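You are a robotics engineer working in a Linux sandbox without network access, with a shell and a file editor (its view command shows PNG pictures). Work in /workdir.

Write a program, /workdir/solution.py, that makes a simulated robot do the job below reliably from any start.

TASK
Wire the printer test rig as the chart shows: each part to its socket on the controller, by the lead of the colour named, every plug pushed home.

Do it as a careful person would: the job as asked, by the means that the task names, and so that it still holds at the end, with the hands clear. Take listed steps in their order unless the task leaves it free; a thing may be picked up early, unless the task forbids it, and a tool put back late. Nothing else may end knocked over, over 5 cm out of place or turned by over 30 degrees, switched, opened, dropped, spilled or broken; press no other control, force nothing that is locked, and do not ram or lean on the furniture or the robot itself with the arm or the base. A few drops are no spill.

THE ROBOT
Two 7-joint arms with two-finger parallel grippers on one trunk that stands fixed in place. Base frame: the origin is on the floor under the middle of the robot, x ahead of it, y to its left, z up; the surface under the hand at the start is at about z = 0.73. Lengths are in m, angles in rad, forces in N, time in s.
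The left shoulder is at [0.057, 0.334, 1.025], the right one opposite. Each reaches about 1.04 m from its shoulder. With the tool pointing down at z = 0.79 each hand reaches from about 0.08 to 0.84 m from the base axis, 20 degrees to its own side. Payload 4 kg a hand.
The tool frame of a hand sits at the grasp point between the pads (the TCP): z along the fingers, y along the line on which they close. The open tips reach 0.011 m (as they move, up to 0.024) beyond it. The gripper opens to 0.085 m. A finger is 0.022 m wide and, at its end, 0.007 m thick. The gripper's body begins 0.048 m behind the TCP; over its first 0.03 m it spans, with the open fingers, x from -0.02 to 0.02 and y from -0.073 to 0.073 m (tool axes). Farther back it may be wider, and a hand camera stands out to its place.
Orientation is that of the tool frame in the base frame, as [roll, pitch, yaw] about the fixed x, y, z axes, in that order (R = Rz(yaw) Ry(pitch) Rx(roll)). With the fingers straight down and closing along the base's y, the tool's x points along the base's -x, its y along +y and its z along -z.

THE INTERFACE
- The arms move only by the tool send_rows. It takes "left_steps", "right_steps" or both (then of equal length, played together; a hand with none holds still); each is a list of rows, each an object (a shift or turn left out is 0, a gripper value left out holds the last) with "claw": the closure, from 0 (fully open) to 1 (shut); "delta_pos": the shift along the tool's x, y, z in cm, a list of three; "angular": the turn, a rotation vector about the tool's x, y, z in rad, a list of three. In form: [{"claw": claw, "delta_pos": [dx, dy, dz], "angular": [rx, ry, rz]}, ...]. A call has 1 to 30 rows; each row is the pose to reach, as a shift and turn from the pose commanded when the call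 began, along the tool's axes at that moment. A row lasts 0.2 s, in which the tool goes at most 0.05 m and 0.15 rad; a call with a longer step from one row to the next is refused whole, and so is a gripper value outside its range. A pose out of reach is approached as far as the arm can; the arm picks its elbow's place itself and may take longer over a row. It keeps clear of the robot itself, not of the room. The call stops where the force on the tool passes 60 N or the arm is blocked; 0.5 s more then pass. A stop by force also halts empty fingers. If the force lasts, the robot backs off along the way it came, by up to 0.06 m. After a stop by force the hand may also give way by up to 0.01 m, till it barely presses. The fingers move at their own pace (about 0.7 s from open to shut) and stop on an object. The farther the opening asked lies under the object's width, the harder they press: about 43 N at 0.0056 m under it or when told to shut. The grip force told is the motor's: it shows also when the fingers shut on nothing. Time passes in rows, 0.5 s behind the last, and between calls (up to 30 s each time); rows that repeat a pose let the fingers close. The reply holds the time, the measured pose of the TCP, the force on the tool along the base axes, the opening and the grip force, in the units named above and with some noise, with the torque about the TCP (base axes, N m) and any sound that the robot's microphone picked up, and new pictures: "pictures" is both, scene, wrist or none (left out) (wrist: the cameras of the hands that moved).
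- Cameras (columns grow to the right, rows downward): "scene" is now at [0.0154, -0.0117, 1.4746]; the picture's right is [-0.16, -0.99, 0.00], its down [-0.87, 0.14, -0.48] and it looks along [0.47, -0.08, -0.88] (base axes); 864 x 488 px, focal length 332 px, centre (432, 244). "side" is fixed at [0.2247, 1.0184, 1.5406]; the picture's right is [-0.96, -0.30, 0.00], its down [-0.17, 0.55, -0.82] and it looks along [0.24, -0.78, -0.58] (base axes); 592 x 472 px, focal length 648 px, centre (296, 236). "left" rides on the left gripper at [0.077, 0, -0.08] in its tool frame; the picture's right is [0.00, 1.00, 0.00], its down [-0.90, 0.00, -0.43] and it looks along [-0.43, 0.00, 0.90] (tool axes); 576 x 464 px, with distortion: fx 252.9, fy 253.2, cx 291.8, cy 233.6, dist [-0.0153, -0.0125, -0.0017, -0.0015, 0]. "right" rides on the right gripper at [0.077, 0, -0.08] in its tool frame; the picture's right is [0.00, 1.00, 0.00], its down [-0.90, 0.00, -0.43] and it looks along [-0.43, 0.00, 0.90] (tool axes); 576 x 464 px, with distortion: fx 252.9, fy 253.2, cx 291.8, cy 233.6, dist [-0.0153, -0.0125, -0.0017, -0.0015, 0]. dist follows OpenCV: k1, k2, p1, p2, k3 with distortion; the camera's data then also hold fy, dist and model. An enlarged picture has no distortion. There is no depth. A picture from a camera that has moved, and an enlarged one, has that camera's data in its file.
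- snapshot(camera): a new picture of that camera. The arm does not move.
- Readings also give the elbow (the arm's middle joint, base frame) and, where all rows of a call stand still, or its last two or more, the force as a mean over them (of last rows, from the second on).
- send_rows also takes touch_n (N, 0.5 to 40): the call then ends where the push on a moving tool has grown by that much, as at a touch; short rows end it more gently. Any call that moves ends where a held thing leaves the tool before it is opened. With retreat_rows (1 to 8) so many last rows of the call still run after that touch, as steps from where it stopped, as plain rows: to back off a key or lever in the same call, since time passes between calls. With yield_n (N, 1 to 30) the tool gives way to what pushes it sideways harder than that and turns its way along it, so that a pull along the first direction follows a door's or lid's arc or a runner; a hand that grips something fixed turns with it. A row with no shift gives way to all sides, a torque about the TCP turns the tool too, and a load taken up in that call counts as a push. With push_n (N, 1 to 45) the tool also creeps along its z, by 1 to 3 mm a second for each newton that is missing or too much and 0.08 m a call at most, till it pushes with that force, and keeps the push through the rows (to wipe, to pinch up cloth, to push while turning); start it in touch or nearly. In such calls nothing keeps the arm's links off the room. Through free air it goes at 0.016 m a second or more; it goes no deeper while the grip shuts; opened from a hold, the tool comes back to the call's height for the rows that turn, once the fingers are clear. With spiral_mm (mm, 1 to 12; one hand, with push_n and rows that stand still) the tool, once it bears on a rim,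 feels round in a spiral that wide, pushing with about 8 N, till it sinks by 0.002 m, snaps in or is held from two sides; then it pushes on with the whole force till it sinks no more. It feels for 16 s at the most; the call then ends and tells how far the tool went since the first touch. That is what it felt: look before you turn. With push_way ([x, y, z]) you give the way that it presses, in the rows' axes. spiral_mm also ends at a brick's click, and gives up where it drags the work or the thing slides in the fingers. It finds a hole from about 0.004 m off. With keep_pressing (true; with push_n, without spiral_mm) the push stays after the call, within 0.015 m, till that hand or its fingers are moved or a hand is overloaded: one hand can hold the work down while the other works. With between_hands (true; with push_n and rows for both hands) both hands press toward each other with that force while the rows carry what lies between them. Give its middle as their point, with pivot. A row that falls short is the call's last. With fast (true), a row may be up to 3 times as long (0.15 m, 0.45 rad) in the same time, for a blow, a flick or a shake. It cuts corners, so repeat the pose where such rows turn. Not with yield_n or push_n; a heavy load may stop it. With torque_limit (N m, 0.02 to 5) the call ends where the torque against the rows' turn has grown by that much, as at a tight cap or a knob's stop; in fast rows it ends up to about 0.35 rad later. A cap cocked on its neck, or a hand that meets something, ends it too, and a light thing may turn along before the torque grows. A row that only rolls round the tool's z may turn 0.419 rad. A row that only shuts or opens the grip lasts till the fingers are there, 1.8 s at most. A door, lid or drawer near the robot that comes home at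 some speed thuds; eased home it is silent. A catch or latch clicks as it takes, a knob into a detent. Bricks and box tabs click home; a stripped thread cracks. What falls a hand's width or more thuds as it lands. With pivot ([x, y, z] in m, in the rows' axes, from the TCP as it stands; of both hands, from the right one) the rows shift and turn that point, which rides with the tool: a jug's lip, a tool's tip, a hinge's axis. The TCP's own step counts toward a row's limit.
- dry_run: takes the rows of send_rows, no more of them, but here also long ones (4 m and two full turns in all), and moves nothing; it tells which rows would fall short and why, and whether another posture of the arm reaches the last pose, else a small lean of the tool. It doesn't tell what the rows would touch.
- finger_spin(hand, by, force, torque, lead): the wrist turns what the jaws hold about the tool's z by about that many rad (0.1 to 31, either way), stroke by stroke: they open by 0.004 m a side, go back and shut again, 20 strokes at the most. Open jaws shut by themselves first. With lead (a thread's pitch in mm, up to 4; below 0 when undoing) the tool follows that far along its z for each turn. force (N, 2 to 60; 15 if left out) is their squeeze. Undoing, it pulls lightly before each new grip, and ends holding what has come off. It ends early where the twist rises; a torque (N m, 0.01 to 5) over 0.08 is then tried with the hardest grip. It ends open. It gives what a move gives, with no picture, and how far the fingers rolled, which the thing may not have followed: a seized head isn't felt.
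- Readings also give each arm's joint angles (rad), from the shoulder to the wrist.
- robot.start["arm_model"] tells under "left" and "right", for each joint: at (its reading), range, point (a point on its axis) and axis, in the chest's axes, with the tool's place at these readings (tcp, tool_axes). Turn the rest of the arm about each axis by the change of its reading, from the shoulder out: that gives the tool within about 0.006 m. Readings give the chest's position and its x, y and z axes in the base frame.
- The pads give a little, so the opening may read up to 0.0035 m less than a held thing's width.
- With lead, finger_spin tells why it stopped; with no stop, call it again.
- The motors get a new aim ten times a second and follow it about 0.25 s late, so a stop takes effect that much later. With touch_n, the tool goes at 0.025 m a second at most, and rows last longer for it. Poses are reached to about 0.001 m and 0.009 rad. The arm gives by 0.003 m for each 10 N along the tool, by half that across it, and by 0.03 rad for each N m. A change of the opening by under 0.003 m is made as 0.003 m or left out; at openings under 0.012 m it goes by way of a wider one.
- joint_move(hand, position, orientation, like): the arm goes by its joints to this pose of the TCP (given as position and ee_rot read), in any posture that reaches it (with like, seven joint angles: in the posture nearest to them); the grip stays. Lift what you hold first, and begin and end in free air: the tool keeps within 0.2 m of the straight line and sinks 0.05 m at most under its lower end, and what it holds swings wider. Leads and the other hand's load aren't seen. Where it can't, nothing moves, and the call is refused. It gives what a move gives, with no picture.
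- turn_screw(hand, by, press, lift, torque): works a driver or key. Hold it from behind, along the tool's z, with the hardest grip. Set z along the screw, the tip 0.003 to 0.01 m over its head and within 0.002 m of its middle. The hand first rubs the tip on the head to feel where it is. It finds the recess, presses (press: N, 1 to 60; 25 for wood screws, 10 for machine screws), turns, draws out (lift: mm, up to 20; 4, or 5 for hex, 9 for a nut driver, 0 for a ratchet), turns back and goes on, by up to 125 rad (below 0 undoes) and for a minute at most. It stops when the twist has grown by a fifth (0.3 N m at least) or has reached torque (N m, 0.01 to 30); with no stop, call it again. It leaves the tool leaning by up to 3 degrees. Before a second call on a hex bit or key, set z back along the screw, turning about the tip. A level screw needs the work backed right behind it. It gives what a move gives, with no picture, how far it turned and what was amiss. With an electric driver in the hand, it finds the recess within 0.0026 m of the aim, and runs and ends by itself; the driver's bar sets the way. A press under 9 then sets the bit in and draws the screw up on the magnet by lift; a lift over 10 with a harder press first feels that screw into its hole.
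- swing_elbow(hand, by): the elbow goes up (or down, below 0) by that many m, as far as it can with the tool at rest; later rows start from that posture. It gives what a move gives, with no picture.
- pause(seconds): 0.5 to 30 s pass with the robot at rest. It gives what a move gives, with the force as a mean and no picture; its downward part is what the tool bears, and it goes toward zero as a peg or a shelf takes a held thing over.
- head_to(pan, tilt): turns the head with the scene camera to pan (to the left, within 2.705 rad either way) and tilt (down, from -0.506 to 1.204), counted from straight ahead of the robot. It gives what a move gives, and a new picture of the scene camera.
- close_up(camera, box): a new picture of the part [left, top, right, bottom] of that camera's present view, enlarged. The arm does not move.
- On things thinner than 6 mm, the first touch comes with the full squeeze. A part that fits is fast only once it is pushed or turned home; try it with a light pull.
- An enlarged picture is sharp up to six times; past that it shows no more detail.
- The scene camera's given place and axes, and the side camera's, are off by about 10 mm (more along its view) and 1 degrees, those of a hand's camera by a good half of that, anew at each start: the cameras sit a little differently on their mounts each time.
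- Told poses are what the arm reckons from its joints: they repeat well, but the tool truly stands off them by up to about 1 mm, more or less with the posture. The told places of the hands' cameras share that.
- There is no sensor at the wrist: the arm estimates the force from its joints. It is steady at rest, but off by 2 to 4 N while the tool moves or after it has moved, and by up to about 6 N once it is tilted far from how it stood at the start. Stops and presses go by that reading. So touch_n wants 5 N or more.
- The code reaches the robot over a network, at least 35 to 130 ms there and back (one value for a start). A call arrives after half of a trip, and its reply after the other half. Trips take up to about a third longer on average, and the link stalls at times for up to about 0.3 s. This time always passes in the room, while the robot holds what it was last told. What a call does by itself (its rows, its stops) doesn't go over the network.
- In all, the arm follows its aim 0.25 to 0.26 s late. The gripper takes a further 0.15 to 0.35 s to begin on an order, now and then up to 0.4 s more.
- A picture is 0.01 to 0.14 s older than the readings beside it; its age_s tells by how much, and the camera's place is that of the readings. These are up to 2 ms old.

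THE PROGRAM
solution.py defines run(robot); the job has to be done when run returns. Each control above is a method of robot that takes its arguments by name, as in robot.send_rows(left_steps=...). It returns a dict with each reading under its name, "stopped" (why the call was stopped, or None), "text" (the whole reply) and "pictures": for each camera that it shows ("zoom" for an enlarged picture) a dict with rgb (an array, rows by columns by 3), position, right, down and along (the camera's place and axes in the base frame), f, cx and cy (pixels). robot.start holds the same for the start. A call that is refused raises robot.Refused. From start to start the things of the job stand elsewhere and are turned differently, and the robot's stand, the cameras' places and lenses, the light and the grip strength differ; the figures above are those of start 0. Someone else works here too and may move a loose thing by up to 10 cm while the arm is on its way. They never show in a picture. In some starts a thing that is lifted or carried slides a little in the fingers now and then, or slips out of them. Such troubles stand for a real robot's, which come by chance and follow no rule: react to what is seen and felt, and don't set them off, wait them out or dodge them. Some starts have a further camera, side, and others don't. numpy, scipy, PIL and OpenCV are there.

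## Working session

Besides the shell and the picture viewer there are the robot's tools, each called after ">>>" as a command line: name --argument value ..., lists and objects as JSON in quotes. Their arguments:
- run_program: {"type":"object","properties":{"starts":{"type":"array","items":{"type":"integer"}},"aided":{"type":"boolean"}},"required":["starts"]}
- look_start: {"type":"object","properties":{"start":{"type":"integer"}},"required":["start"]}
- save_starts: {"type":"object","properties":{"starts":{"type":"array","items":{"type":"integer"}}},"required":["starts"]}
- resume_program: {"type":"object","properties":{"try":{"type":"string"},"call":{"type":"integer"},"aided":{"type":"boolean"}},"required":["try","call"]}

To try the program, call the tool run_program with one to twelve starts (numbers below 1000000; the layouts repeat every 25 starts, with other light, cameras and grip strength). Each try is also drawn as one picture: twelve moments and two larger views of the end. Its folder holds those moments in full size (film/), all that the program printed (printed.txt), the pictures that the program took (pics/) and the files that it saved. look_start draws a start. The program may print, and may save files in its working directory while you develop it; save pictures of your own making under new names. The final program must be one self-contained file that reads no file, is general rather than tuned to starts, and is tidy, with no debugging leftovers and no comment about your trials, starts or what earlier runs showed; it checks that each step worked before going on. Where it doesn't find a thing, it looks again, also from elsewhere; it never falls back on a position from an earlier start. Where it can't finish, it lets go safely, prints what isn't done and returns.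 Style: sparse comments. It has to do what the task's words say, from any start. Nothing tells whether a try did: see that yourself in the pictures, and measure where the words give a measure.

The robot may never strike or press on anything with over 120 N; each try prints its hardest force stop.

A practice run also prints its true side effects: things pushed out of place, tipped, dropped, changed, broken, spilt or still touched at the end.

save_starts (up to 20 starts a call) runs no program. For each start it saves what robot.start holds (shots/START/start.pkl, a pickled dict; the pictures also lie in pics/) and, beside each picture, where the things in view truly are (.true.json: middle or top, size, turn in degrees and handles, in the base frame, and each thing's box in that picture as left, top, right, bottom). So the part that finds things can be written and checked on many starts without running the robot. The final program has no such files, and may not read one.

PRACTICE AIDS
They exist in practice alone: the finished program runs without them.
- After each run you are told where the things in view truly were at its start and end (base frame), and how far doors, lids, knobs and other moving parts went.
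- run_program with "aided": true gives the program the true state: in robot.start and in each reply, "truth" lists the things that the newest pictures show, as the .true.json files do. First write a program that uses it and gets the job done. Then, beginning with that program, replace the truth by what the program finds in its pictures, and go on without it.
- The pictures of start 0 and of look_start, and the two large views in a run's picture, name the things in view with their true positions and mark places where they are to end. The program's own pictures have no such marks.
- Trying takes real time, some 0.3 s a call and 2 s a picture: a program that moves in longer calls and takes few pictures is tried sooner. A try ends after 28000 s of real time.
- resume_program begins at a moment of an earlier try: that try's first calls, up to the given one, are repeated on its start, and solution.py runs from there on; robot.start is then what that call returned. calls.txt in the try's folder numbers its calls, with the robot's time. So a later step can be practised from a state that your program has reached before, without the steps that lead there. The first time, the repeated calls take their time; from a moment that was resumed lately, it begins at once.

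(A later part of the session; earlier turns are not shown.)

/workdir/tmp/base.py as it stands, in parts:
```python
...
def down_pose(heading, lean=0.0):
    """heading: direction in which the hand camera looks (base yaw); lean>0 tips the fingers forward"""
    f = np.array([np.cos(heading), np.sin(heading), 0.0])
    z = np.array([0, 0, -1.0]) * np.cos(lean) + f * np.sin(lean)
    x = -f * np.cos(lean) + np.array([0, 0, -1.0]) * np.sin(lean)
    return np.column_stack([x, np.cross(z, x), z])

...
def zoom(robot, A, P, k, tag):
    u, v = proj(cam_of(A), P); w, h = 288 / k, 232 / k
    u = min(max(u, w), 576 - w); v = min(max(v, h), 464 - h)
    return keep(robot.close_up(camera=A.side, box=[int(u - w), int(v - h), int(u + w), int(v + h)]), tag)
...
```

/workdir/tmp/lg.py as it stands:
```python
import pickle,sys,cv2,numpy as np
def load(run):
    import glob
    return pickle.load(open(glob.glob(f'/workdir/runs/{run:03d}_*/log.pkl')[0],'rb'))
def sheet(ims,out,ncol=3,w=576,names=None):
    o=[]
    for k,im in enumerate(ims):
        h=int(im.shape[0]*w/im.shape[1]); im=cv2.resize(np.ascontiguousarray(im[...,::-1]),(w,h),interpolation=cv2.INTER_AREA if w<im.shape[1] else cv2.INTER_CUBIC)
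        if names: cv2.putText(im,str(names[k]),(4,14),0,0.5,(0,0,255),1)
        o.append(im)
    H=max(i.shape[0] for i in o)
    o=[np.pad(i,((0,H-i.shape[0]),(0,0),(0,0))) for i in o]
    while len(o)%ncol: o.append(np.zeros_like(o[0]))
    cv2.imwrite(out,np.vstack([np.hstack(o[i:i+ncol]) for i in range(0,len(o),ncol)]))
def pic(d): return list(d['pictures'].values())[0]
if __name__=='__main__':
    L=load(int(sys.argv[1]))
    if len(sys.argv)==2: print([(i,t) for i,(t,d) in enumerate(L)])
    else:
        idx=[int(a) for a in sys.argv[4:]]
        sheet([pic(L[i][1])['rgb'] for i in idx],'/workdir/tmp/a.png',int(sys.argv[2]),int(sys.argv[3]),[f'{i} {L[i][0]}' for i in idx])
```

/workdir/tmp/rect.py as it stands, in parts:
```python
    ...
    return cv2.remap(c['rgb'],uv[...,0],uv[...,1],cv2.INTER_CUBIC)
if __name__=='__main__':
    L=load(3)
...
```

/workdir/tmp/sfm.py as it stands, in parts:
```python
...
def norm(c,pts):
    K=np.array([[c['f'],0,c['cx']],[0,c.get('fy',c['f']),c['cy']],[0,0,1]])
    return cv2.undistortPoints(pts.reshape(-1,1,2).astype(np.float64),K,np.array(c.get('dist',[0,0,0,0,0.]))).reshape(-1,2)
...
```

View /workdir/tmp/b.png

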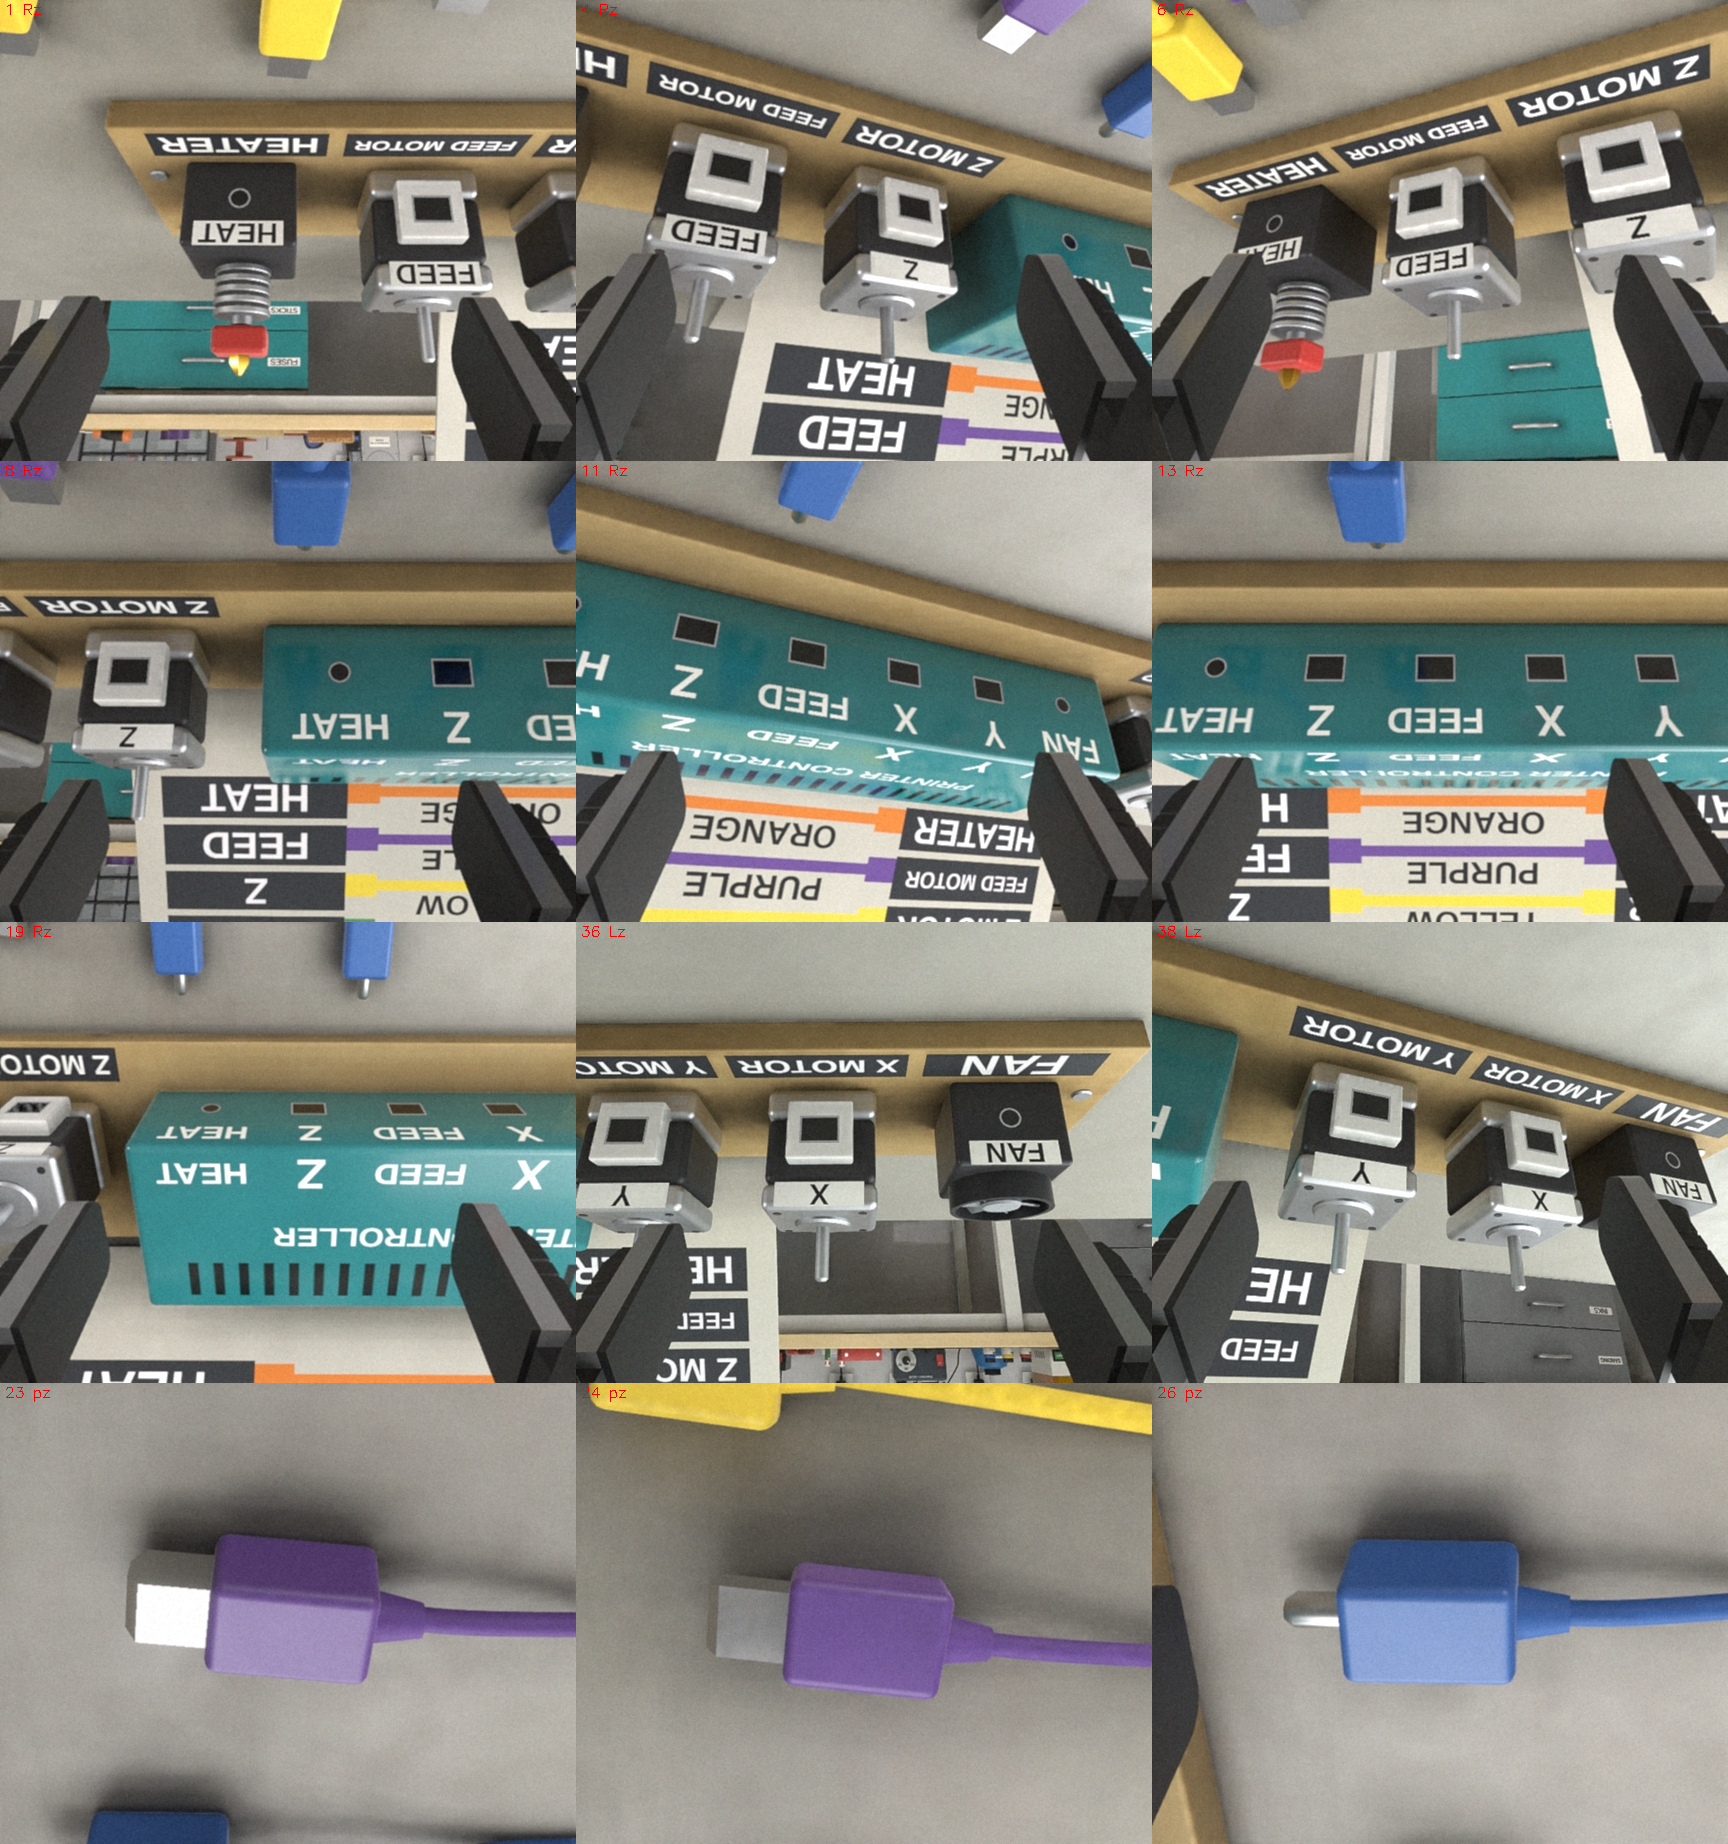

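View /workdir/tmp/a.png

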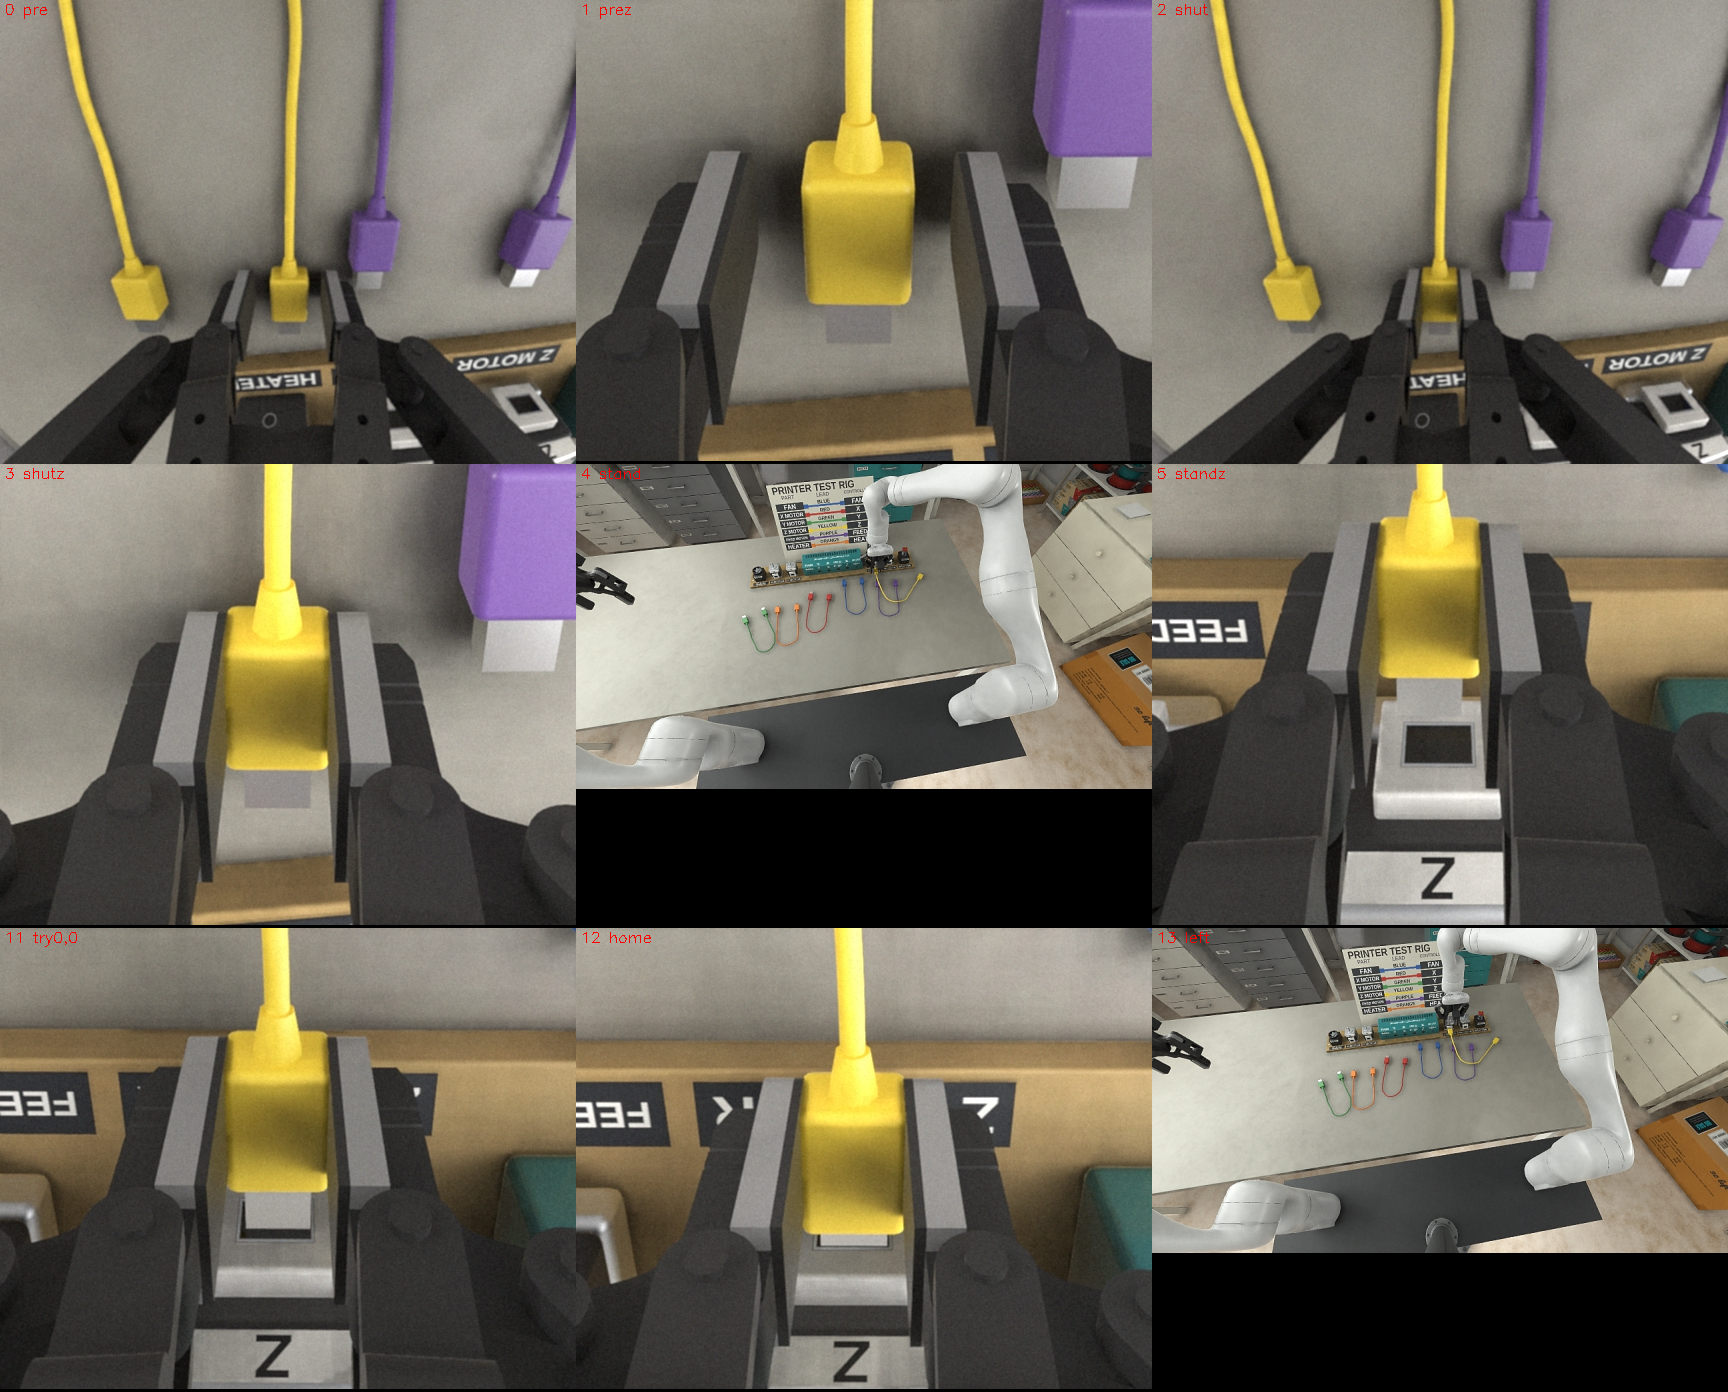

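```bash
cd /workdir; python3 - <<'E'
import pickle,numpy as np,sys
sys.path.insert(0,'tmp')
from lg import *
from scipy.spatial.transform import Rotation as Rot
s=pickle.load(open('shots/0/start.pkl','rb'))
for side in ('left','right'):
    m=s['arm_model'][side]
    print(side, m if not isinstance(m,dict) else {k:v for k,v in m.items()})
print([k for k in s.keys()])
for run in (3,4,5):
  last=None
  for t,d in load(run):
    for side in ('left','right'):
        if side+'_position' not in d: continue
        q=np.array(d[side+'_joint angles'])
        key=(side,tuple(q.round(1)))
        if side=='left' and not t.startswith('L'): continue
        if side=='right' and t.startswith('L'): continue
        if key==last: continue
        last=key
        R=Rot.from_euler('xyz',d[side+'_ee_rot']).as_matrix()
        h=np.arctan2(-R[0,1],R[1,1]); 
        f=np.array([np.cos(h),np.sin(h),0]); lean=np.arcsin(R[:,2]@f)
        print(run,t,side,np.round(d[side+'_position'],3),'h %.2f lean %.2f'%(h,lean),q.round(2),np.round(d[side+'_elbow'],2))
E
for i in 0 1 2 3 4 5 6 7 8 9 10 11; do python3 -c "
import pickle,numpy as np
s=pickle.load(open('/workdir/shots/$i/start.pkl','rb'))
print($i, s['left_position'], s['left_ee_rot'], s['left_joint angles'], s['right_position'], s['right_joint angles'], s['chest position'])"; done
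```

```text
left {'at': [-0.58346, 0.38048, -1.01002, 1.47602, 0.32254, 1.46119, 2.71503], 'range': [[-3.05433, 3.05433], [-2.19911, 2.19911], [-3.05433, 3.05433], [0.03491, 2.53073], [-3.05433, 3.05433], [-2.04204, 2.04204], [-3.05433, 3.05433]], 'point': [[0.06, 0.33, -0.1284], [0.057, 0.3345, 0.0], [0.1187, 0.3829, 0.1953], [0.1816, 0.4203, 0.3927], [0.3678, 0.3286, 0.372], [0.4635, 0.2847, 0.3605], [0.4635, 0.2845, 0.193]], 'axis': [[0.0, 0.0, -1.0], [-0.551, 0.8345, 0.0], [0.31, 0.2046, 0.9285], [0.3631, 0.8771, -0.3145], [0.9041, -0.4133, -0.1088], [0.4158, 0.9095, 0.0005], [0.0008, 0.0002, -1.0]], 'slides': [False, False, False, False, False, False, False], 'tcp': [0.4636, 0.2846, 0.051], 'tool_axes': [[-1.0, 0.0023, -0.0008], [0.0023, 1.0, 0.0002], [0.0008, 0.0002, -1.0]]}
right {'at': [-0.0391, 0.57055, -0.70843, 1.33937, 0.36582, 1.36118, 2.47854], 'range': [[-3.05433, 3.05433], [-2.19911, 2.19911], [-3.05433, 3.05433], [0.03491, 2.53073], [-3.05433, 3.05433], [-2.04204, 2.04204], [-3.05433, 3.05433]], 'point': [[0.06, -0.33, -0.1284], [0.0598, -0.3354, 0.0], [0.1731, -0.3462, 0.1771], [0.2833, -0.3457, 0.3564], [0.4405, -0.2149, 0.3156], [0.522, -0.1508, 0.2938], [0.522, -0.1502, 0.1264]], 'axis': [[0.0, 0.0, 1.0], [0.0391, 0.9992, 0.0], [-0.5396, 0.0211, -0.8416], [-0.5175, 0.7802, 0.3514], [-0.7701, -0.6037, 0.2061], [-0.6167, 0.7872, 0.0015], [-0.0007, -0.0024, 1.0]], 'slides': [False, False, False, False, False, False, False], 'tcp': [0.5221, -0.1499, -0.0157], 'tool_axes': [[-1.0, -0.0014, -0.0007], [-0.0014, 1.0, 0.0024], [0.0007, 0.0024, -1.0]]}
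['stopped', 'text', 'time_s', 'left_position', 'left_ee_rot', 'left_ft_force', 'left_torque', 'left_opening', 'left_grasp_force', 'left_joint angles', 'left_elbow', 'right_position', 'right_ee_rot', 'right_ft_force', 'right_torque', 'right_opening', 'right_grasp_force', 'right_joint angles', 'right_elbow', 'chest position', 'chest axes', 'head pan, tilt', 'pictures', 'arm_model']
3 R right [ 0.64  -0.279  0.82 ] h 0.00 lean 0.70 [ 0.64  0.81  0.75  2.09  0.8  -0.49  2.  ] [ 0.31 -0.15  1.31]
3 R right [ 0.65  -0.199  0.82 ] h 0.40 lean 0.50 [ 0.47  0.74  0.48  1.81  1.83 -0.43  1.39] [ 0.32 -0.2   1.33]
3 R right [ 0.65 -0.2   0.82] h -0.40 lean 0.50 [ 1.06  1.11  1.24  1.72  1.94 -0.72  0.14] [ 0.26 -0.    1.21]
3 R right [ 0.64 -0.1   0.82] h -0.00 lean 0.80 [ 1.3   1.19  1.23  1.96  1.03 -0.55  1.11] [0.18 0.05 1.17]
3 R right [ 0.64 -0.    0.83] h 0.40 lean 0.60 [ 1.19  1.06  1.14  1.7   1.51 -0.74  1.03] [0.21 0.01 1.22]
3 R right [0.64 0.   0.82] h -0.00 lean 0.70 [ 1.37  1.23  1.27  1.68  1.66 -0.57  0.35] [0.15 0.06 1.16]
3 R right [0.64 0.1  0.82] h -0.00 lean 0.70 [ 1.42  1.36  1.38  1.39  1.9  -0.72 -0.12] [0.13 0.08 1.11]
3 R right [ 0.68 -0.05  0.86] h 0.00 lean 0.00 [ 0.72  1.22  1.18  0.7   2.09 -1.6  -0.07] [ 0.37 -0.08  1.16]
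3 R right [ 0.68 -0.24  0.87] h 0.00 lean 0.00 [ 0.58  1.12  1.21  1.04  2.13 -1.51  0.37] [ 0.38 -0.13  1.2 ]
3 side right [ 0.6   -0.189  0.775] h 1.57 lean 0.00 [ 0.72  1.04  0.91  1.44  2.26 -1.09  1.93] [ 0.34 -0.1   1.23]
3 side right [ 0.61  -0.109  0.775] h 1.57 lean 0.00 [ 0.8   1.09  0.9   1.29  2.28 -1.16  1.74] [ 0.33 -0.07  1.22]
3 front right [ 0.56  -0.199  0.8  ] h 2.60 lean 0.00 [ 0.67  0.86  0.72  1.59  2.48 -0.95  2.87] [ 0.32 -0.14  1.3 ]
3 front right [ 0.52  -0.119  0.78 ] h 2.80 lean -0.00 [ 0.81  0.86  0.64  1.65  2.5  -0.86  2.89] [ 0.28 -0.1   1.3 ]
3 claw0 right [ 0.4 -0.3  0.9] h 0.00 lean 0.00 [ 1.08  0.78  1.6   2.09  2.3  -1.23  0.9 ] [ 0.21 -0.07  1.32]
3 L left [0.64 0.28 0.82] h 0.00 lean 0.70 [-0.54  1.04 -1.06  2.05  2.14  0.91  1.31] [0.36 0.52 1.24]
3 L left [0.65 0.2  0.82] h 0.40 lean 0.50 [-0.18  1.06 -1.06  1.66  1.59  1.17  1.29] [0.42 0.4  1.23]
3 L left [0.651 0.2   0.82 ] h -0.40 lean 0.50 [-0.5   1.12 -1.2   1.78  1.61  0.81  2.18] [0.39 0.52 1.22]
3 L left [0.64 0.1  0.82] h 0.00 lean 0.80 [-0.12  1.26 -1.22  1.91  2.19  1.36  1.18] [0.46 0.39 1.16]
3 L left [ 0.64 -0.    0.83] h -0.40 lean 0.60 [-0.08  1.24 -1.31  1.65  1.86  1.07  1.81] [0.46 0.37 1.16]
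3 L left [0.64 0.   0.82] h 0.00 lean 0.70 [ 0.11  1.26 -1.22  1.62  1.98  1.33  1.3 ] [0.46 0.3  1.16]
3 L left [0.68 0.05 0.86] h 0.00 lean 0.00 [ 0.16  1.32 -1.4   0.65  1.29  1.66  2.34] [0.46 0.28 1.13]
3 L left [0.68 0.24 0.87] h 0.00 lean 0.00 [-0.27  1.29 -1.48  0.99  1.29  1.65  2.43] [0.45 0.45 1.15]
4 pre right [ 0.615 -0.276  0.756] h -0.13 lean 0.01 [-0.18  0.98 -0.52  1.42  0.57  0.89  2.5 ] [ 0.4  -0.4   1.26]
4 stand right [ 0.65  -0.156  0.781] h -0.01 lean 0.00 [ 0.04  1.06 -0.56  1.14  0.56  1.09  2.52] [ 0.43 -0.32  1.23]
4 left right [ 0.672 -0.155  0.83 ] h 0.00 lean -0.00 [ 0.05  1.04 -0.59  0.99  0.53  1.24  2.58] [ 0.42 -0.32  1.24]
5 left right [ 0.685 -0.155  0.831] h 0.00 lean 0.00 [ 0.06  1.07 -0.58  0.92  0.53  1.27  2.61] [ 0.43 -0.31  1.23]
0 [0.4637, 0.2845, 1.0757] [3.141, 0.0, 3.138] [-0.583, 0.38, -1.011, 1.477, 0.323, 1.461, 2.716] [0.5221, -0.1502, 1.0091] [-0.038, 0.571, -0.709, 1.339, 0.367, 1.361, 2.478] [0.0002, 0.0001, 1.0249]
1 [0.3226, 0.559, 1.0657] [-3.141, 0.0, -3.141] [-0.583, 0.096, 0.155, 1.696, -0.016, 1.351, -2.402] [0.4767, -0.2609, 1.0716] [-0.614, 0.611, -1.393, 1.431, 0.6, 1.585, 2.41] [0.0, 0.0001, 1.0247]
2 [0.4901, 0.2357, 1.0398] [-3.14, 0.0, 3.141] [-0.501, 0.609, -1.246, 1.457, 0.574, 1.482, 2.403] [0.5139, -0.1769, 1.0061] [-0.166, 0.567, -0.829, 1.407, 0.417, 1.347, 2.466] [0.0001, -0.0, 1.0247]
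3 [0.4196, 0.1882, 1.1052] [-3.138, 0.002, -3.14] [-0.489, 0.422, -1.306, 1.449, 0.407, 1.573, 2.347] [0.5095, -0.1889, 1.0164] [-0.227, 0.56, -0.897, 1.41, 0.438, 1.377, 2.466] [-0.0001, 0.0001, 1.0246]
4 [0.5132, 0.36, 1.0628] [-3.14, 0.002, 3.14] [0.332, 0.374, 0.606, 1.395, -0.213, 1.436, -2.873] [0.5162, -0.1704, 0.9994] [-0.127, 0.571, -0.785, 1.405, 0.405, 1.33, 2.468] [-0.0001, 0.0, 1.0246]
5 [0.5187, 0.1614, 1.0092] [3.141, 0.002, 3.14] [-0.002, 0.524, -0.586, 1.37, 0.29, 1.332, 2.553] [0.4849, -0.245, 1.0035] [-0.518, 0.602, -1.185, 1.564, 0.567, 1.361, 2.416] [0.0001, -0.0001, 1.0249]
6 [0.431, 0.1603, 1.0874] [-3.141, 0.0, 3.142] [-0.007, 0.281, -0.588, 1.447, 0.155, 1.461, 2.562] [0.4304, -0.1613, 1.0679] [-0.134, 0.323, -0.775, 1.497, 0.227, 1.414, 2.491] [-0.0, -0.0002, 1.0249]
7 [0.504, 0.2026, 1.0184] [-3.141, 0.0, -3.141] [-0.159, 0.475, -0.686, 1.443, 0.302, 1.33, 2.599] [0.5018, -0.2082, 1.0094] [-0.323, 0.567, -0.983, 1.47, 0.475, 1.358, 2.454] [0.0, -0.0001, 1.025]
8 [0.4372, 0.1434, 1.0814] [-3.141, 0.0, -3.142] [-0.126, 0.374, -0.86, 1.417, 0.283, 1.478, 2.414] [0.4235, -0.1787, 1.0628] [-0.321, 0.347, -0.991, 1.548, 0.291, 1.403, 2.452] [0.0001, 0.0001, 1.0248]
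9 [0.4273, 0.1701, 1.0982] [-3.141, 0.0, -3.141] [0.0, 0.251, -0.541, 1.438, 0.129, 1.487, 2.604] [0.4218, -0.1833, 1.0877] [-0.358, 0.332, -1.03, 1.491, 0.284, 1.477, 2.466] [0.0001, 0.0003, 1.0248]
10 [0.4419, 0.1269, 1.08] [3.141, 0.0, -3.141] [0.117, 0.339, -0.536, 1.388, 0.171, 1.463, 2.496] [0.4249, -0.1765, 1.0836] [-0.195, 0.286, -0.796, 1.491, 0.206, 1.449, 2.538] [0.0001, -0.0002, 1.0248]
11 [0.5025, 0.2057, 1.0187] [-3.142, 0.0, 3.14] [-0.175, 0.473, -0.702, 1.449, 0.307, 1.33, 2.599] [0.5119, -0.1809, 1.0037] [-0.18, 0.565, -0.836, 1.422, 0.421, 1.339, 2.468] [0.0001, 0.0001, 1.0247]
```

```bash
cd /workdir; ls runs/005_start0 runs/005_start0/pics runs/005_start0/film; head -20 runs/005_start0/calls.txt; cat runs/005_start0/pics/$(ls runs/005_start0/pics | grep zoom | grep json | head -1); python3 - <<'E'
import sys; sys.path.insert(0,'/workdir/tmp')
from lg import *
import glob
L=load(5); p=pic(L[0][1]); print({k:v for k,v in p.items() if k!='rgb'}); print(L[0][1]['text'])
for f in sorted(glob.glob('/workdir/runs/005_start0/pics/*zoom.png')):
    im=cv2.imread(f)[...,::-1]
    if im.shape==p['rgb'].shape: print(f,np.abs(im.astype(int)-p['rgb']).mean())
E
cat shots/1/pics/000_scene.json; echo; cat shots/4/pics/000_scene.json; echo; head -c 1500 shots/1/pics/000_scene.true.json
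```

```text
runs/005_start0:
calls.txt
film
film.png
log.pkl
pics
printed.txt
solution.py

runs/005_start0/film:
00_0s.png
01_12s.png
02_24s.png
03_29s.png
04_42s.png
05_54s.png
06_66s.png
07_77s.png
08_89s.png
09_95s.png
10_107s.png
11_119s.png

runs/005_start0/pics:
000_left.json
000_left.png
000_right.json
000_right.png
000_scene.json
000_scene.png
000_side.json
000_side.png
032_zoom.json
032_zoom.png
041_right.json
041_right.png
042_zoom.json
042_zoom.png
051_zoom.json
051_zoom.png
075_zoom.json
075_zoom.png
101_side.json
101_side.png
104_side.json
104_side.png
106_side.json
106_side.png
108_side.json
108_side.png
112_side.json
112_side.png
114_side.json
114_side.png
117_side.json
117_side.png
119_side.json
119_side.png
122_side.json
122_side.png
1 3.1 s send_rows
2 5.1 s send_rows
3 6.5 s send_rows
4 7.4 s send_rows
5 9.0 s send_rows
6 10.0 s send_rows
7 12.1 s send_rows
8 13.1 s send_rows
9 14.3 s send_rows
10 15.4 s send_rows
11 16.6 s send_rows
12 17.8 s send_rows
13 18.9 s send_rows
14 20.1 s send_rows
15 21.3 s send_rows
16 22.4 s send_rows
17 23.6 s send_rows
18 24.8 s send_rows
19 25.9 s send_rows
20 27.1 s send_rows
{"position": [0.6011, -0.1554, 0.8633], "right": [-0.0031, 1.0, -0.007], "down": [0.9191, 0.0056, 0.394], "along": [0.394, -0.0052, -0.9191], "f": 747.7, "cx": 286.7, "cy": 170.4, "age_s": 0.036}{'position': array([ 0.6011, -0.1554,  0.8633]), 'right': array([-0.0031,  1.    , -0.007 ]), 'down': array([0.9191, 0.0056, 0.394 ]), 'along': array([ 0.394 , -0.0052, -0.9191]), 'f': 747.7, 'cx': 286.7, 'cy': 170.4, 'age_s': 0.036}
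2.96 times; it has an f, cx and cy of its own
/workdir/runs/005_start0/pics/032_zoom.png 0.0
/workdir/runs/005_start0/pics/042_zoom.png 35.731106140033745
/workdir/runs/005_start0/pics/051_zoom.png 40.84121048244557
/workdir/runs/005_start0/pics/075_zoom.png 22.954873664336787
{"position": [0.0245, -0.021, 1.4858], "right": [-0.2524, -0.9676, 0.0], "down": [-0.7729, 0.2016, -0.6016], "along": [0.5821, -0.1518, -0.7988], "f": 367.7, "cx": 432.0, "cy": 244.0, "age_s": 0.044}
{"position": [0.0262, -0.0065, 1.485], "right": [-0.0788, -0.9969, 0.0], "down": [-0.8026, 0.0634, -0.5931], "along": [0.5913, -0.0467, -0.8051], "f": 360.4, "cx": 432.0, "cy": 244.0, "age_s": 0.039}
{"time_s": 0.0, "things": [{"name": "blue test lead", "centre": [0.813, 0.081, 0.733], "corners": [[0.751, 0.141, 0.737], [0.728, 0.069, 0.737], [0.843, 0.036, 0.732], [0.867, 0.091, 0.732]], "top_z": 0.737, "box": [309, 183, 347, 218]}, {"name": "blue lead plug", "centre": [0.708, 0.076, 0.737], "size": [0.018, 0.014, 0.044], "yaw": 72.0, "tilt": 90, "foot_top_z": [0.73, 0.744], "box": [330, 218, 339, 231]}, {"name": "blue lead plug", "centre": [0.732, 0.148, 0.737], "size": [0.018, 0.014, 0.044], "yaw": 72.0, "tilt": 90, "foot_top_z": [0.73, 0.744], "box": [302, 216, 312, 229]}, {"name": "red test lead", "centre": [0.805, 0.012, 0.735], "corners": [[0.834, 0.064, 0.737], [0.72, -0.004, 0.737], [0.765, -0.065, 0.737], [0.863, 0.028, 0.735]], "top_z": 0.737, "box": [335, 183, 382, 216]}, {"name": "red lead plug", "centre": [0.747, -0.078, 0.737], "size": [0.018, 0.014, 0.047], "yaw": 126.0, "tilt": 90, "foot_top_z": [0.73, 0.744], "box": [382, 198, 396, 210]}, {"name": "red lead plug", "centre": [0.702, -0.017, 0.737], "size": [0.018, 0.014, 0.047], "yaw": 126.0, "tilt": 90, "foot_top_z": [0.73, 0.744], "box":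 [363, 214, 377, 226]}, {"name": "green test lead", "centre": [0.807, -0.346, 0.733], "corners": [[0.767, -0.269, 0.737], [0.722, -0.33, 0.737], [0.836, -0.4, 0.732], [0.861, -0.354, 0.732]], "top_z": 0.737, "box": [451, 162, 488, 194]}, {"name": "green lead plug", "centre": [0.704, -0.316, 0.737], "size": [0.018, 0.014, 0.047], "yaw": 53.0, "tilt": 90, "foot_top_z": [0.
```

```bash
mkdir -p /workdir/src && cd /workdir && cat > src/p1_base.py <<'E'
"""Wires the printer test rig: each lead is walked to its part and its controller socket, one plug at a time."""
import itertools
from collections import namedtuple

import cv2
import numpy as np
from scipy import ndimage
from scipy.optimize import least_squares, linear_sum_assignment
from scipy.spatial.transform import Rotation

TABLE = 0.73
UP = np.array([0.0, 0.0, 1.0])


class Trouble(Exception):
    """A step did not work."""


def wrap(angle):
    return (angle + np.pi) % (2 * np.pi) - np.pi


def direction(heading):
    return np.array([np.cos(heading), np.sin(heading), 0.0])


def turned(heading):
    return Rotation.from_rotvec(heading * UP).as_matrix()


def hand_axes(heading, lean=0.0, roll=0.0):
    """Tool axes with the camera looking along `heading` and the fingers tipped that way by `lean`."""
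    return Rotation.from_euler('ZXY', [heading, roll, np.pi - lean]).as_matrix()


# ---------------------------------------------------------------- cameras

class View:
    """A pinhole picture. `mount` corrects the told camera pose: a turn and a shift in the camera's axes."""

    def __init__(self, picture, mount=None):
        self.rgb = picture.get('rgb')
        self.f = picture['f']
        self.centre = np.array([picture['cx'], picture['cy']]) - 0.5
        u, _, vt = np.linalg.svd(np.column_stack([picture['right'], picture['down'], picture['along']]))
        self.told = u @ vt, np.array(picture['position'], float)
        self.remount(np.zeros(6) if mount is None else mount)

    def remount(self, mount):
        axes, position = self.told
        self.axes = axes @ Rotation.from_rotvec(mount[:3]).as_matrix()
        self.position = position + axes @ mount[3:]
        return self

    def project(self, points):
        q = (np.asarray(points) - self.position) @ self.axes
        return self.centre + self.f * q[..., :2] / np.maximum(q[..., 2:], 1e-3)

    def cast(self, pixels, z):
        """Where the rays of these pixels meet the level plane at height z."""
        xy = (np.asarray(pixels, float) - self.centre) / self.f
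        rays = np.concatenate([xy, np.ones_like(xy[..., :1])], -1) @ self.axes.T
        return self.position + rays * (z - self.position[2]) / np.minimum(rays[..., 2:], -1e-3)

    def covers(self, points, margin=0):
        uv = self.project(points)
        return np.all((uv >= margin) & (uv <= np.array(self.rgb.shape[1::-1]) - 1 - margin), -1)

    def sample(self, points, image=None):
        uv = self.project(points).astype(np.float32)
        return cv2.remap(self.rgb if image is None else image, uv[..., 0], uv[..., 1], cv2.INTER_LINEAR)


def enlarged(robot, camera, whole, points, most=6.0):
    """The closest picture of `camera` that holds all the points; `whole` is its present full view."""
    size = np.array(whole.rgb.shape[1::-1], float)
    uv = whole.project(points).reshape(-1, 2)
    low, high = uv.min(0), uv.max(0)
    half = size / 2 * np.clip(((high - low) / size).max(), 1 / most, 1)
    middle = np.clip((low + high) / 2, half, size - half)
    box = np.round([*(middle - half), *(middle + half)]).astype(int).tolist()
    return robot.close_up(camera=camera, box=box)['pictures']['zoom']


# ---------------------------------------------------------------- arms

Pose = namedtuple('Pose', 'position heading lean roll', defaults=(0.0, 0.0))

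PARK_JOINTS = [-1.0, 0.35, -0.64, 1.5, 0.21, 1.37, 1.92]
WRIST_LENGTH = 0.3095
WRIST_REACH = 0.715


def claw_for(opening):
    return float(np.interp(opening, [0.0, 0.0173, 0.034, 0.0592, 0.0852], [1.0, 0.8, 0.6, 0.3, 0.0]))


class Arm:
    def __init__(self, robot, side):
        self.robot, self.side = robot, side
        self.sign = 1 if side == 'left' else -1
        self.shoulder = np.array(robot.start['chest position']) + [0.057, self.sign * 0.334, 0.0]
        self.home = Pose(np.array([0.42, self.sign * 0.55, 1.07]), self.sign * np.pi / 2)
        self.mount = np.zeros(6)
        self.heading = 0.0
        self.read(robot.start)
        self.camera = View(robot.start['pictures'][side])
        self.camera_in_tool = self.axes.T @ self.camera.axes, self.axes.T @ (self.camera.position - self.position)

    def read(self, reply):
        get = lambda name: reply[f'{self.side}_{name}']
        self.position = np.array(get('position'), float)
        self.axes = Rotation.from_euler('xyz', get('ee_rot')).as_matrix()
        self.force = np.array(reply.get(f'{self.side}_mean force', get('ft_force')), float)
        self.opening = get('opening')
        self.joints = np.array(get('joint angles'))
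        y, z = self.axes[:, 1], self.axes[:, 2]
        self.heading += wrap(np.arctan2(-y[0], y[1]) - self.heading)
        self.pose = Pose(self.position, self.heading, np.arcsin(z @ direction(self.heading)), np.arcsin(y[2]))
        return reply

    def wrist(self, pose):
        return pose.position - WRIST_LENGTH * hand_axes(*pose[1:])[:, 2] - self.shoulder

    def unwound(self, pose):
        """The same pose with its heading counted within the travel of the last joint."""
        x, y, _ = self.wrist(pose)
        middle = np.arctan2(y, x) + self.sign * (np.pi - 0.8)
        return pose._replace(heading=middle + wrap(pose.heading - middle))

    def between(self, poses, step, turn):
        last, out = self.pose, []
        for pose in poses:
            a, b = np.r_[last.position, last[1:]], np.r_[pose.position, pose[1:]]
            count = max(1, np.linalg.norm(b[:3] - a[:3]) / step, np.linalg.norm(b[3:] - a[3:]) / turn)
            out += [Pose(c[:3], *c[3:]) for c in np.linspace(a, b, int(np.ceil(count)) + 1)[1:]]
            last = pose
        return out

    def rows(self, poses):
        return [{'delta_pos': (100 * self.axes.T @ (p.position - self.position)).tolist(),
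                 'angular': Rotation.from_matrix(self.axes.T @ hand_axes(*p[1:])).as_rotvec().tolist()} for p in poses]

    def send(self, rows, **options):
        return self.read(self.robot.send_rows(**{f'{self.side}_steps': rows}, **options))

    def reaches(self, poses):
        if any(np.linalg.norm(self.wrist(p)) > WRIST_REACH for p in poses):
            return False
        try:
            reply = self.robot.dry_run(**{f'{self.side}_steps': self.rows(self.between(poses, 0.25, 0.7))})
        except self.robot.Refused:
            return False
        return 'short' not in reply['text']

    def move(self, *poses, step=0.04, opening=None, **options):
        """Goes through the poses. Returns why it stopped on the way, or None."""
        path = self.between(poses, step, 0.12)
        while path:
            part, path = path[:22], path[22:]
            rows = self.rows(part if path else part + part[-1:])
            if opening is not None:
                rows[0]['claw'] = claw_for(opening)
            self.heading = part[len(part) // 2].heading
            reply = self.send(rows, **options)
            if reply['stopped']:
                return reply['stopped']
            if np.linalg.norm(self.position - part[-1].position) > 0.02 or abs(self.heading - part[-1].heading) > 0.15:
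                return 'out of reach'
        return None

    def go(self, *poses, **options):
        reason = self.move(*poses, **options)
        if reason:
            raise Trouble(f'the {self.side} arm stopped: {reason}')

    def shift(self, by, still=0, **options):
        """Shifts the commanded pose, keeping whatever load is on the tool."""
        count = int(np.ceil(max(np.linalg.norm(by) / 0.01, 1)))
        rows = [{'delta_pos': (100 * self.axes.T @ by * min(i + 1, count) / count).tolist()} for i in range(count + still)]
        return self.send(rows, **options)

    def grip(self, opening):
        return self.send([{'claw': claw_for(opening)}] * 3)

    def look(self, points, most=4.0):
        axes, position = self.camera_in_tool
        self.camera.told = self.axes @ axes, self.position + self.axes @ position
        return View(enlarged(self.robot, self.side, self.camera.remount(self.mount), points, most), self.mount)

    def take_home_posture(self):
        self.go(self.pose._replace(position=np.r_[self.position[:2], max(self.position[2], self.home.position[2])]))
        turn = Rotation.from_matrix(hand_axes(self.home.heading)).as_euler('xyz')
        self.heading = self.home.heading
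        self.read(self.robot.joint_move(hand=self.side, position=self.home.position.tolist(),
                                        orientation=turn.tolist(), like=PARK_JOINTS))

E
cat > src/dev.py <<'E'

# ---- development harness
import pickle as _pk, traceback as _tb
class _Proxy:
    def __init__(s, r):
        s._r = r; s.start = r.start; s.Refused = r.Refused; s.n = 0
        s._f = open('log.pkl', 'wb'); s._put('start', {}, r.start)
    def _put(s, name, kw, d):
        e = dict(d) if isinstance(d, dict) else d
        if isinstance(e, dict) and e.get('pictures'):
            e['pictures'] = {k: {a: b for a, b in v.items() if a != 'rgb'} for k, v in e['pictures'].items()}
        _pk.dump((name, kw, e), s._f); s._f.flush()
    def __getattr__(s, name):
        def call(**kw):
            s.n += 1
            try:
                d = getattr(s._r, name)(**kw)
            except s.Refused as x:
                s._put(name, kw, 'REFUSED ' + str(x)); print('#', s.n, name, 'REFUSED', x); raise
            s._put(name, kw, d)
            if name not in ('close_up', 'dry_run'):
                t = [l for l in d['text'].split('\n') if not l.startswith(('left_', 'right_', 'chest', 'head', 'time_s', 'left joints', 'right joints'))]
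                if t: print('   #', s.n, name, ' | '.join(t)[:300])
            return d
        return call
_run = run
def run(robot):
    global PROXY
    PROXY = _Proxy(robot)
    try:
        _run(PROXY)
    except Exception:
        print(_tb.format_exc())
E
cat > tmp/rl.py <<'E'
import pickle,glob,cv2,numpy as np,os
def rundir(n): return glob.glob(f'/workdir/runs/{n:03d}_*')[0]
class Lazy(dict):
    def get(s,k,d=None): return s[k] if k=='rgb' or k in s else d
    def __missing__(s,k):
        if k=='rgb': return np.ascontiguousarray(cv2.imread(s['file'])[...,::-1])
        raise KeyError(k)
def load(n):
    d=rundir(n); out=[]; f=open(d+'/log.pkl','rb')
    while True:
        try: out.append(pickle.load(f))
        except EOFError: break
    files=sorted(glob.glob(d+'/pics/*.png'),key=lambda x:(int(os.path.basename(x).split('_')[0]),x))
    by={}
    for x in files: by.setdefault(os.path.basename(x).split('_',1)[1][:-4],[]).append(x)
    for i,(name,kw,e) in enumerate(out):
        if isinstance(e,dict) and e.get('pictures'):
            for k in e['pictures']:
                e['pictures'][k]=Lazy(e['pictures'][k],file=by[k].pop(0) if by.get(k) else None)
    return out
def pics(L): return [(i,kw.get('camera','scene'),p) for i,(n,kw,e) in enumerate(L) if i and isinstance(e,dict) for p in (e.get('pictures') or {}).values()]
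def sheet(ims,out='/workdir/tmp/a.png',ncol=3,w=576,names=None):
    o=[]
    for k,im in enumerate(ims):
        if im.ndim==2: im=np.dstack([im]*3)
        if im.dtype!=np.uint8: im=np.clip(im*255,0,255).astype(np.uint8)
        h=int(im.shape[0]*w/im.shape[1]); im=cv2.resize(np.ascontiguousarray(im[...,::-1]),(w,h),interpolation=cv2.INTER_AREA if w<im.shape[1] else cv2.INTER_LINEAR)
        if names: cv2.putText(im,str(names[k]),(4,14),0,0.5,(0,0,255),1)
        o.append(im)
    H=max(i.shape[0] for i in o)
    o=[np.pad(i,((0,H-i.shape[0]),(0,0),(0,0))) for i in o]
    while len(o)%ncol: o.append(np.zeros_like(o[0]))
    cv2.imwrite(out,np.vstack([np.hstack(o[i:i+ncol]) for i in range(0,len(o),ncol)]))
class Done(BaseException): pass
class Replay:
    class Refused(Exception): pass
    def __init__(s,n): s.L=load(n); s.start=s.L[0][2]; s.n=0
    def __getattr__(s,name):
        def call(**kw):
            s.n+=1
            if s.n>=len(s.L) or s.L[s.n][0]!=name: raise Done(f'{s.n} {name}')
            e=s.L[s.n][2]
            if isinstance(e,str): raise s.Refused(e)
            return e
        return call
if __name__=='__main__':
    import sys
    L=load(int(sys.argv[1])); P={i:p for i,c,p in pics(L)}
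    if len(sys.argv)==2: print([(i,c) for i,c,p in pics(L)])
    else:
        idx=[]
        for a in sys.argv[4:]:
            if '-' in a: lo,hi=map(int,a.split('-')); idx+=[i for i in P if lo<=i<=hi]
            else: idx.append(int(a))
        sheet([P[i]['rgb'] for i in idx],ncol=int(sys.argv[2]),w=int(sys.argv[3]),names=idx)
E
cat > tmp/e1.py <<'E'
def run(robot):
    arms = [Arm(robot, s) for s in ('left', 'right')]
    for a in arms:
        a.take_home_posture(); print(a.side, a.pose, a.joints)
    whole = View(robot.head_to(pan=0.0, tilt=0.9)['pictures']['scene'])
    enlarged(robot, 'scene', whole, [[x, y, TABLE] for x in (0.35, 0.95) for y in (-0.6, 0.6)])
    for ys in ((-0.62, 0.03), (-0.03, 0.62)):
        enlarged(robot, 'scene', whole, [[x, y, TABLE] for x in (0.45, 0.9) for y in ys])
E
python3 - <<'E'
import sys; sys.path.insert(0,'/workdir/src'); sys.path.insert(0,'/workdir/tmp')
from p1_base import *
from base import down_pose
print(np.abs(hand_axes(0.7,0.3)-down_pose(0.7,0.3)).max(), hand_axes(0.7,0.0,0.2)[:,1])
E
cat src/p1_base.py tmp/e1.py src/dev.py > solution.py
```

```text
3.3306690738754696e-16 [-0.63137622  0.74959627  0.19866933]
```

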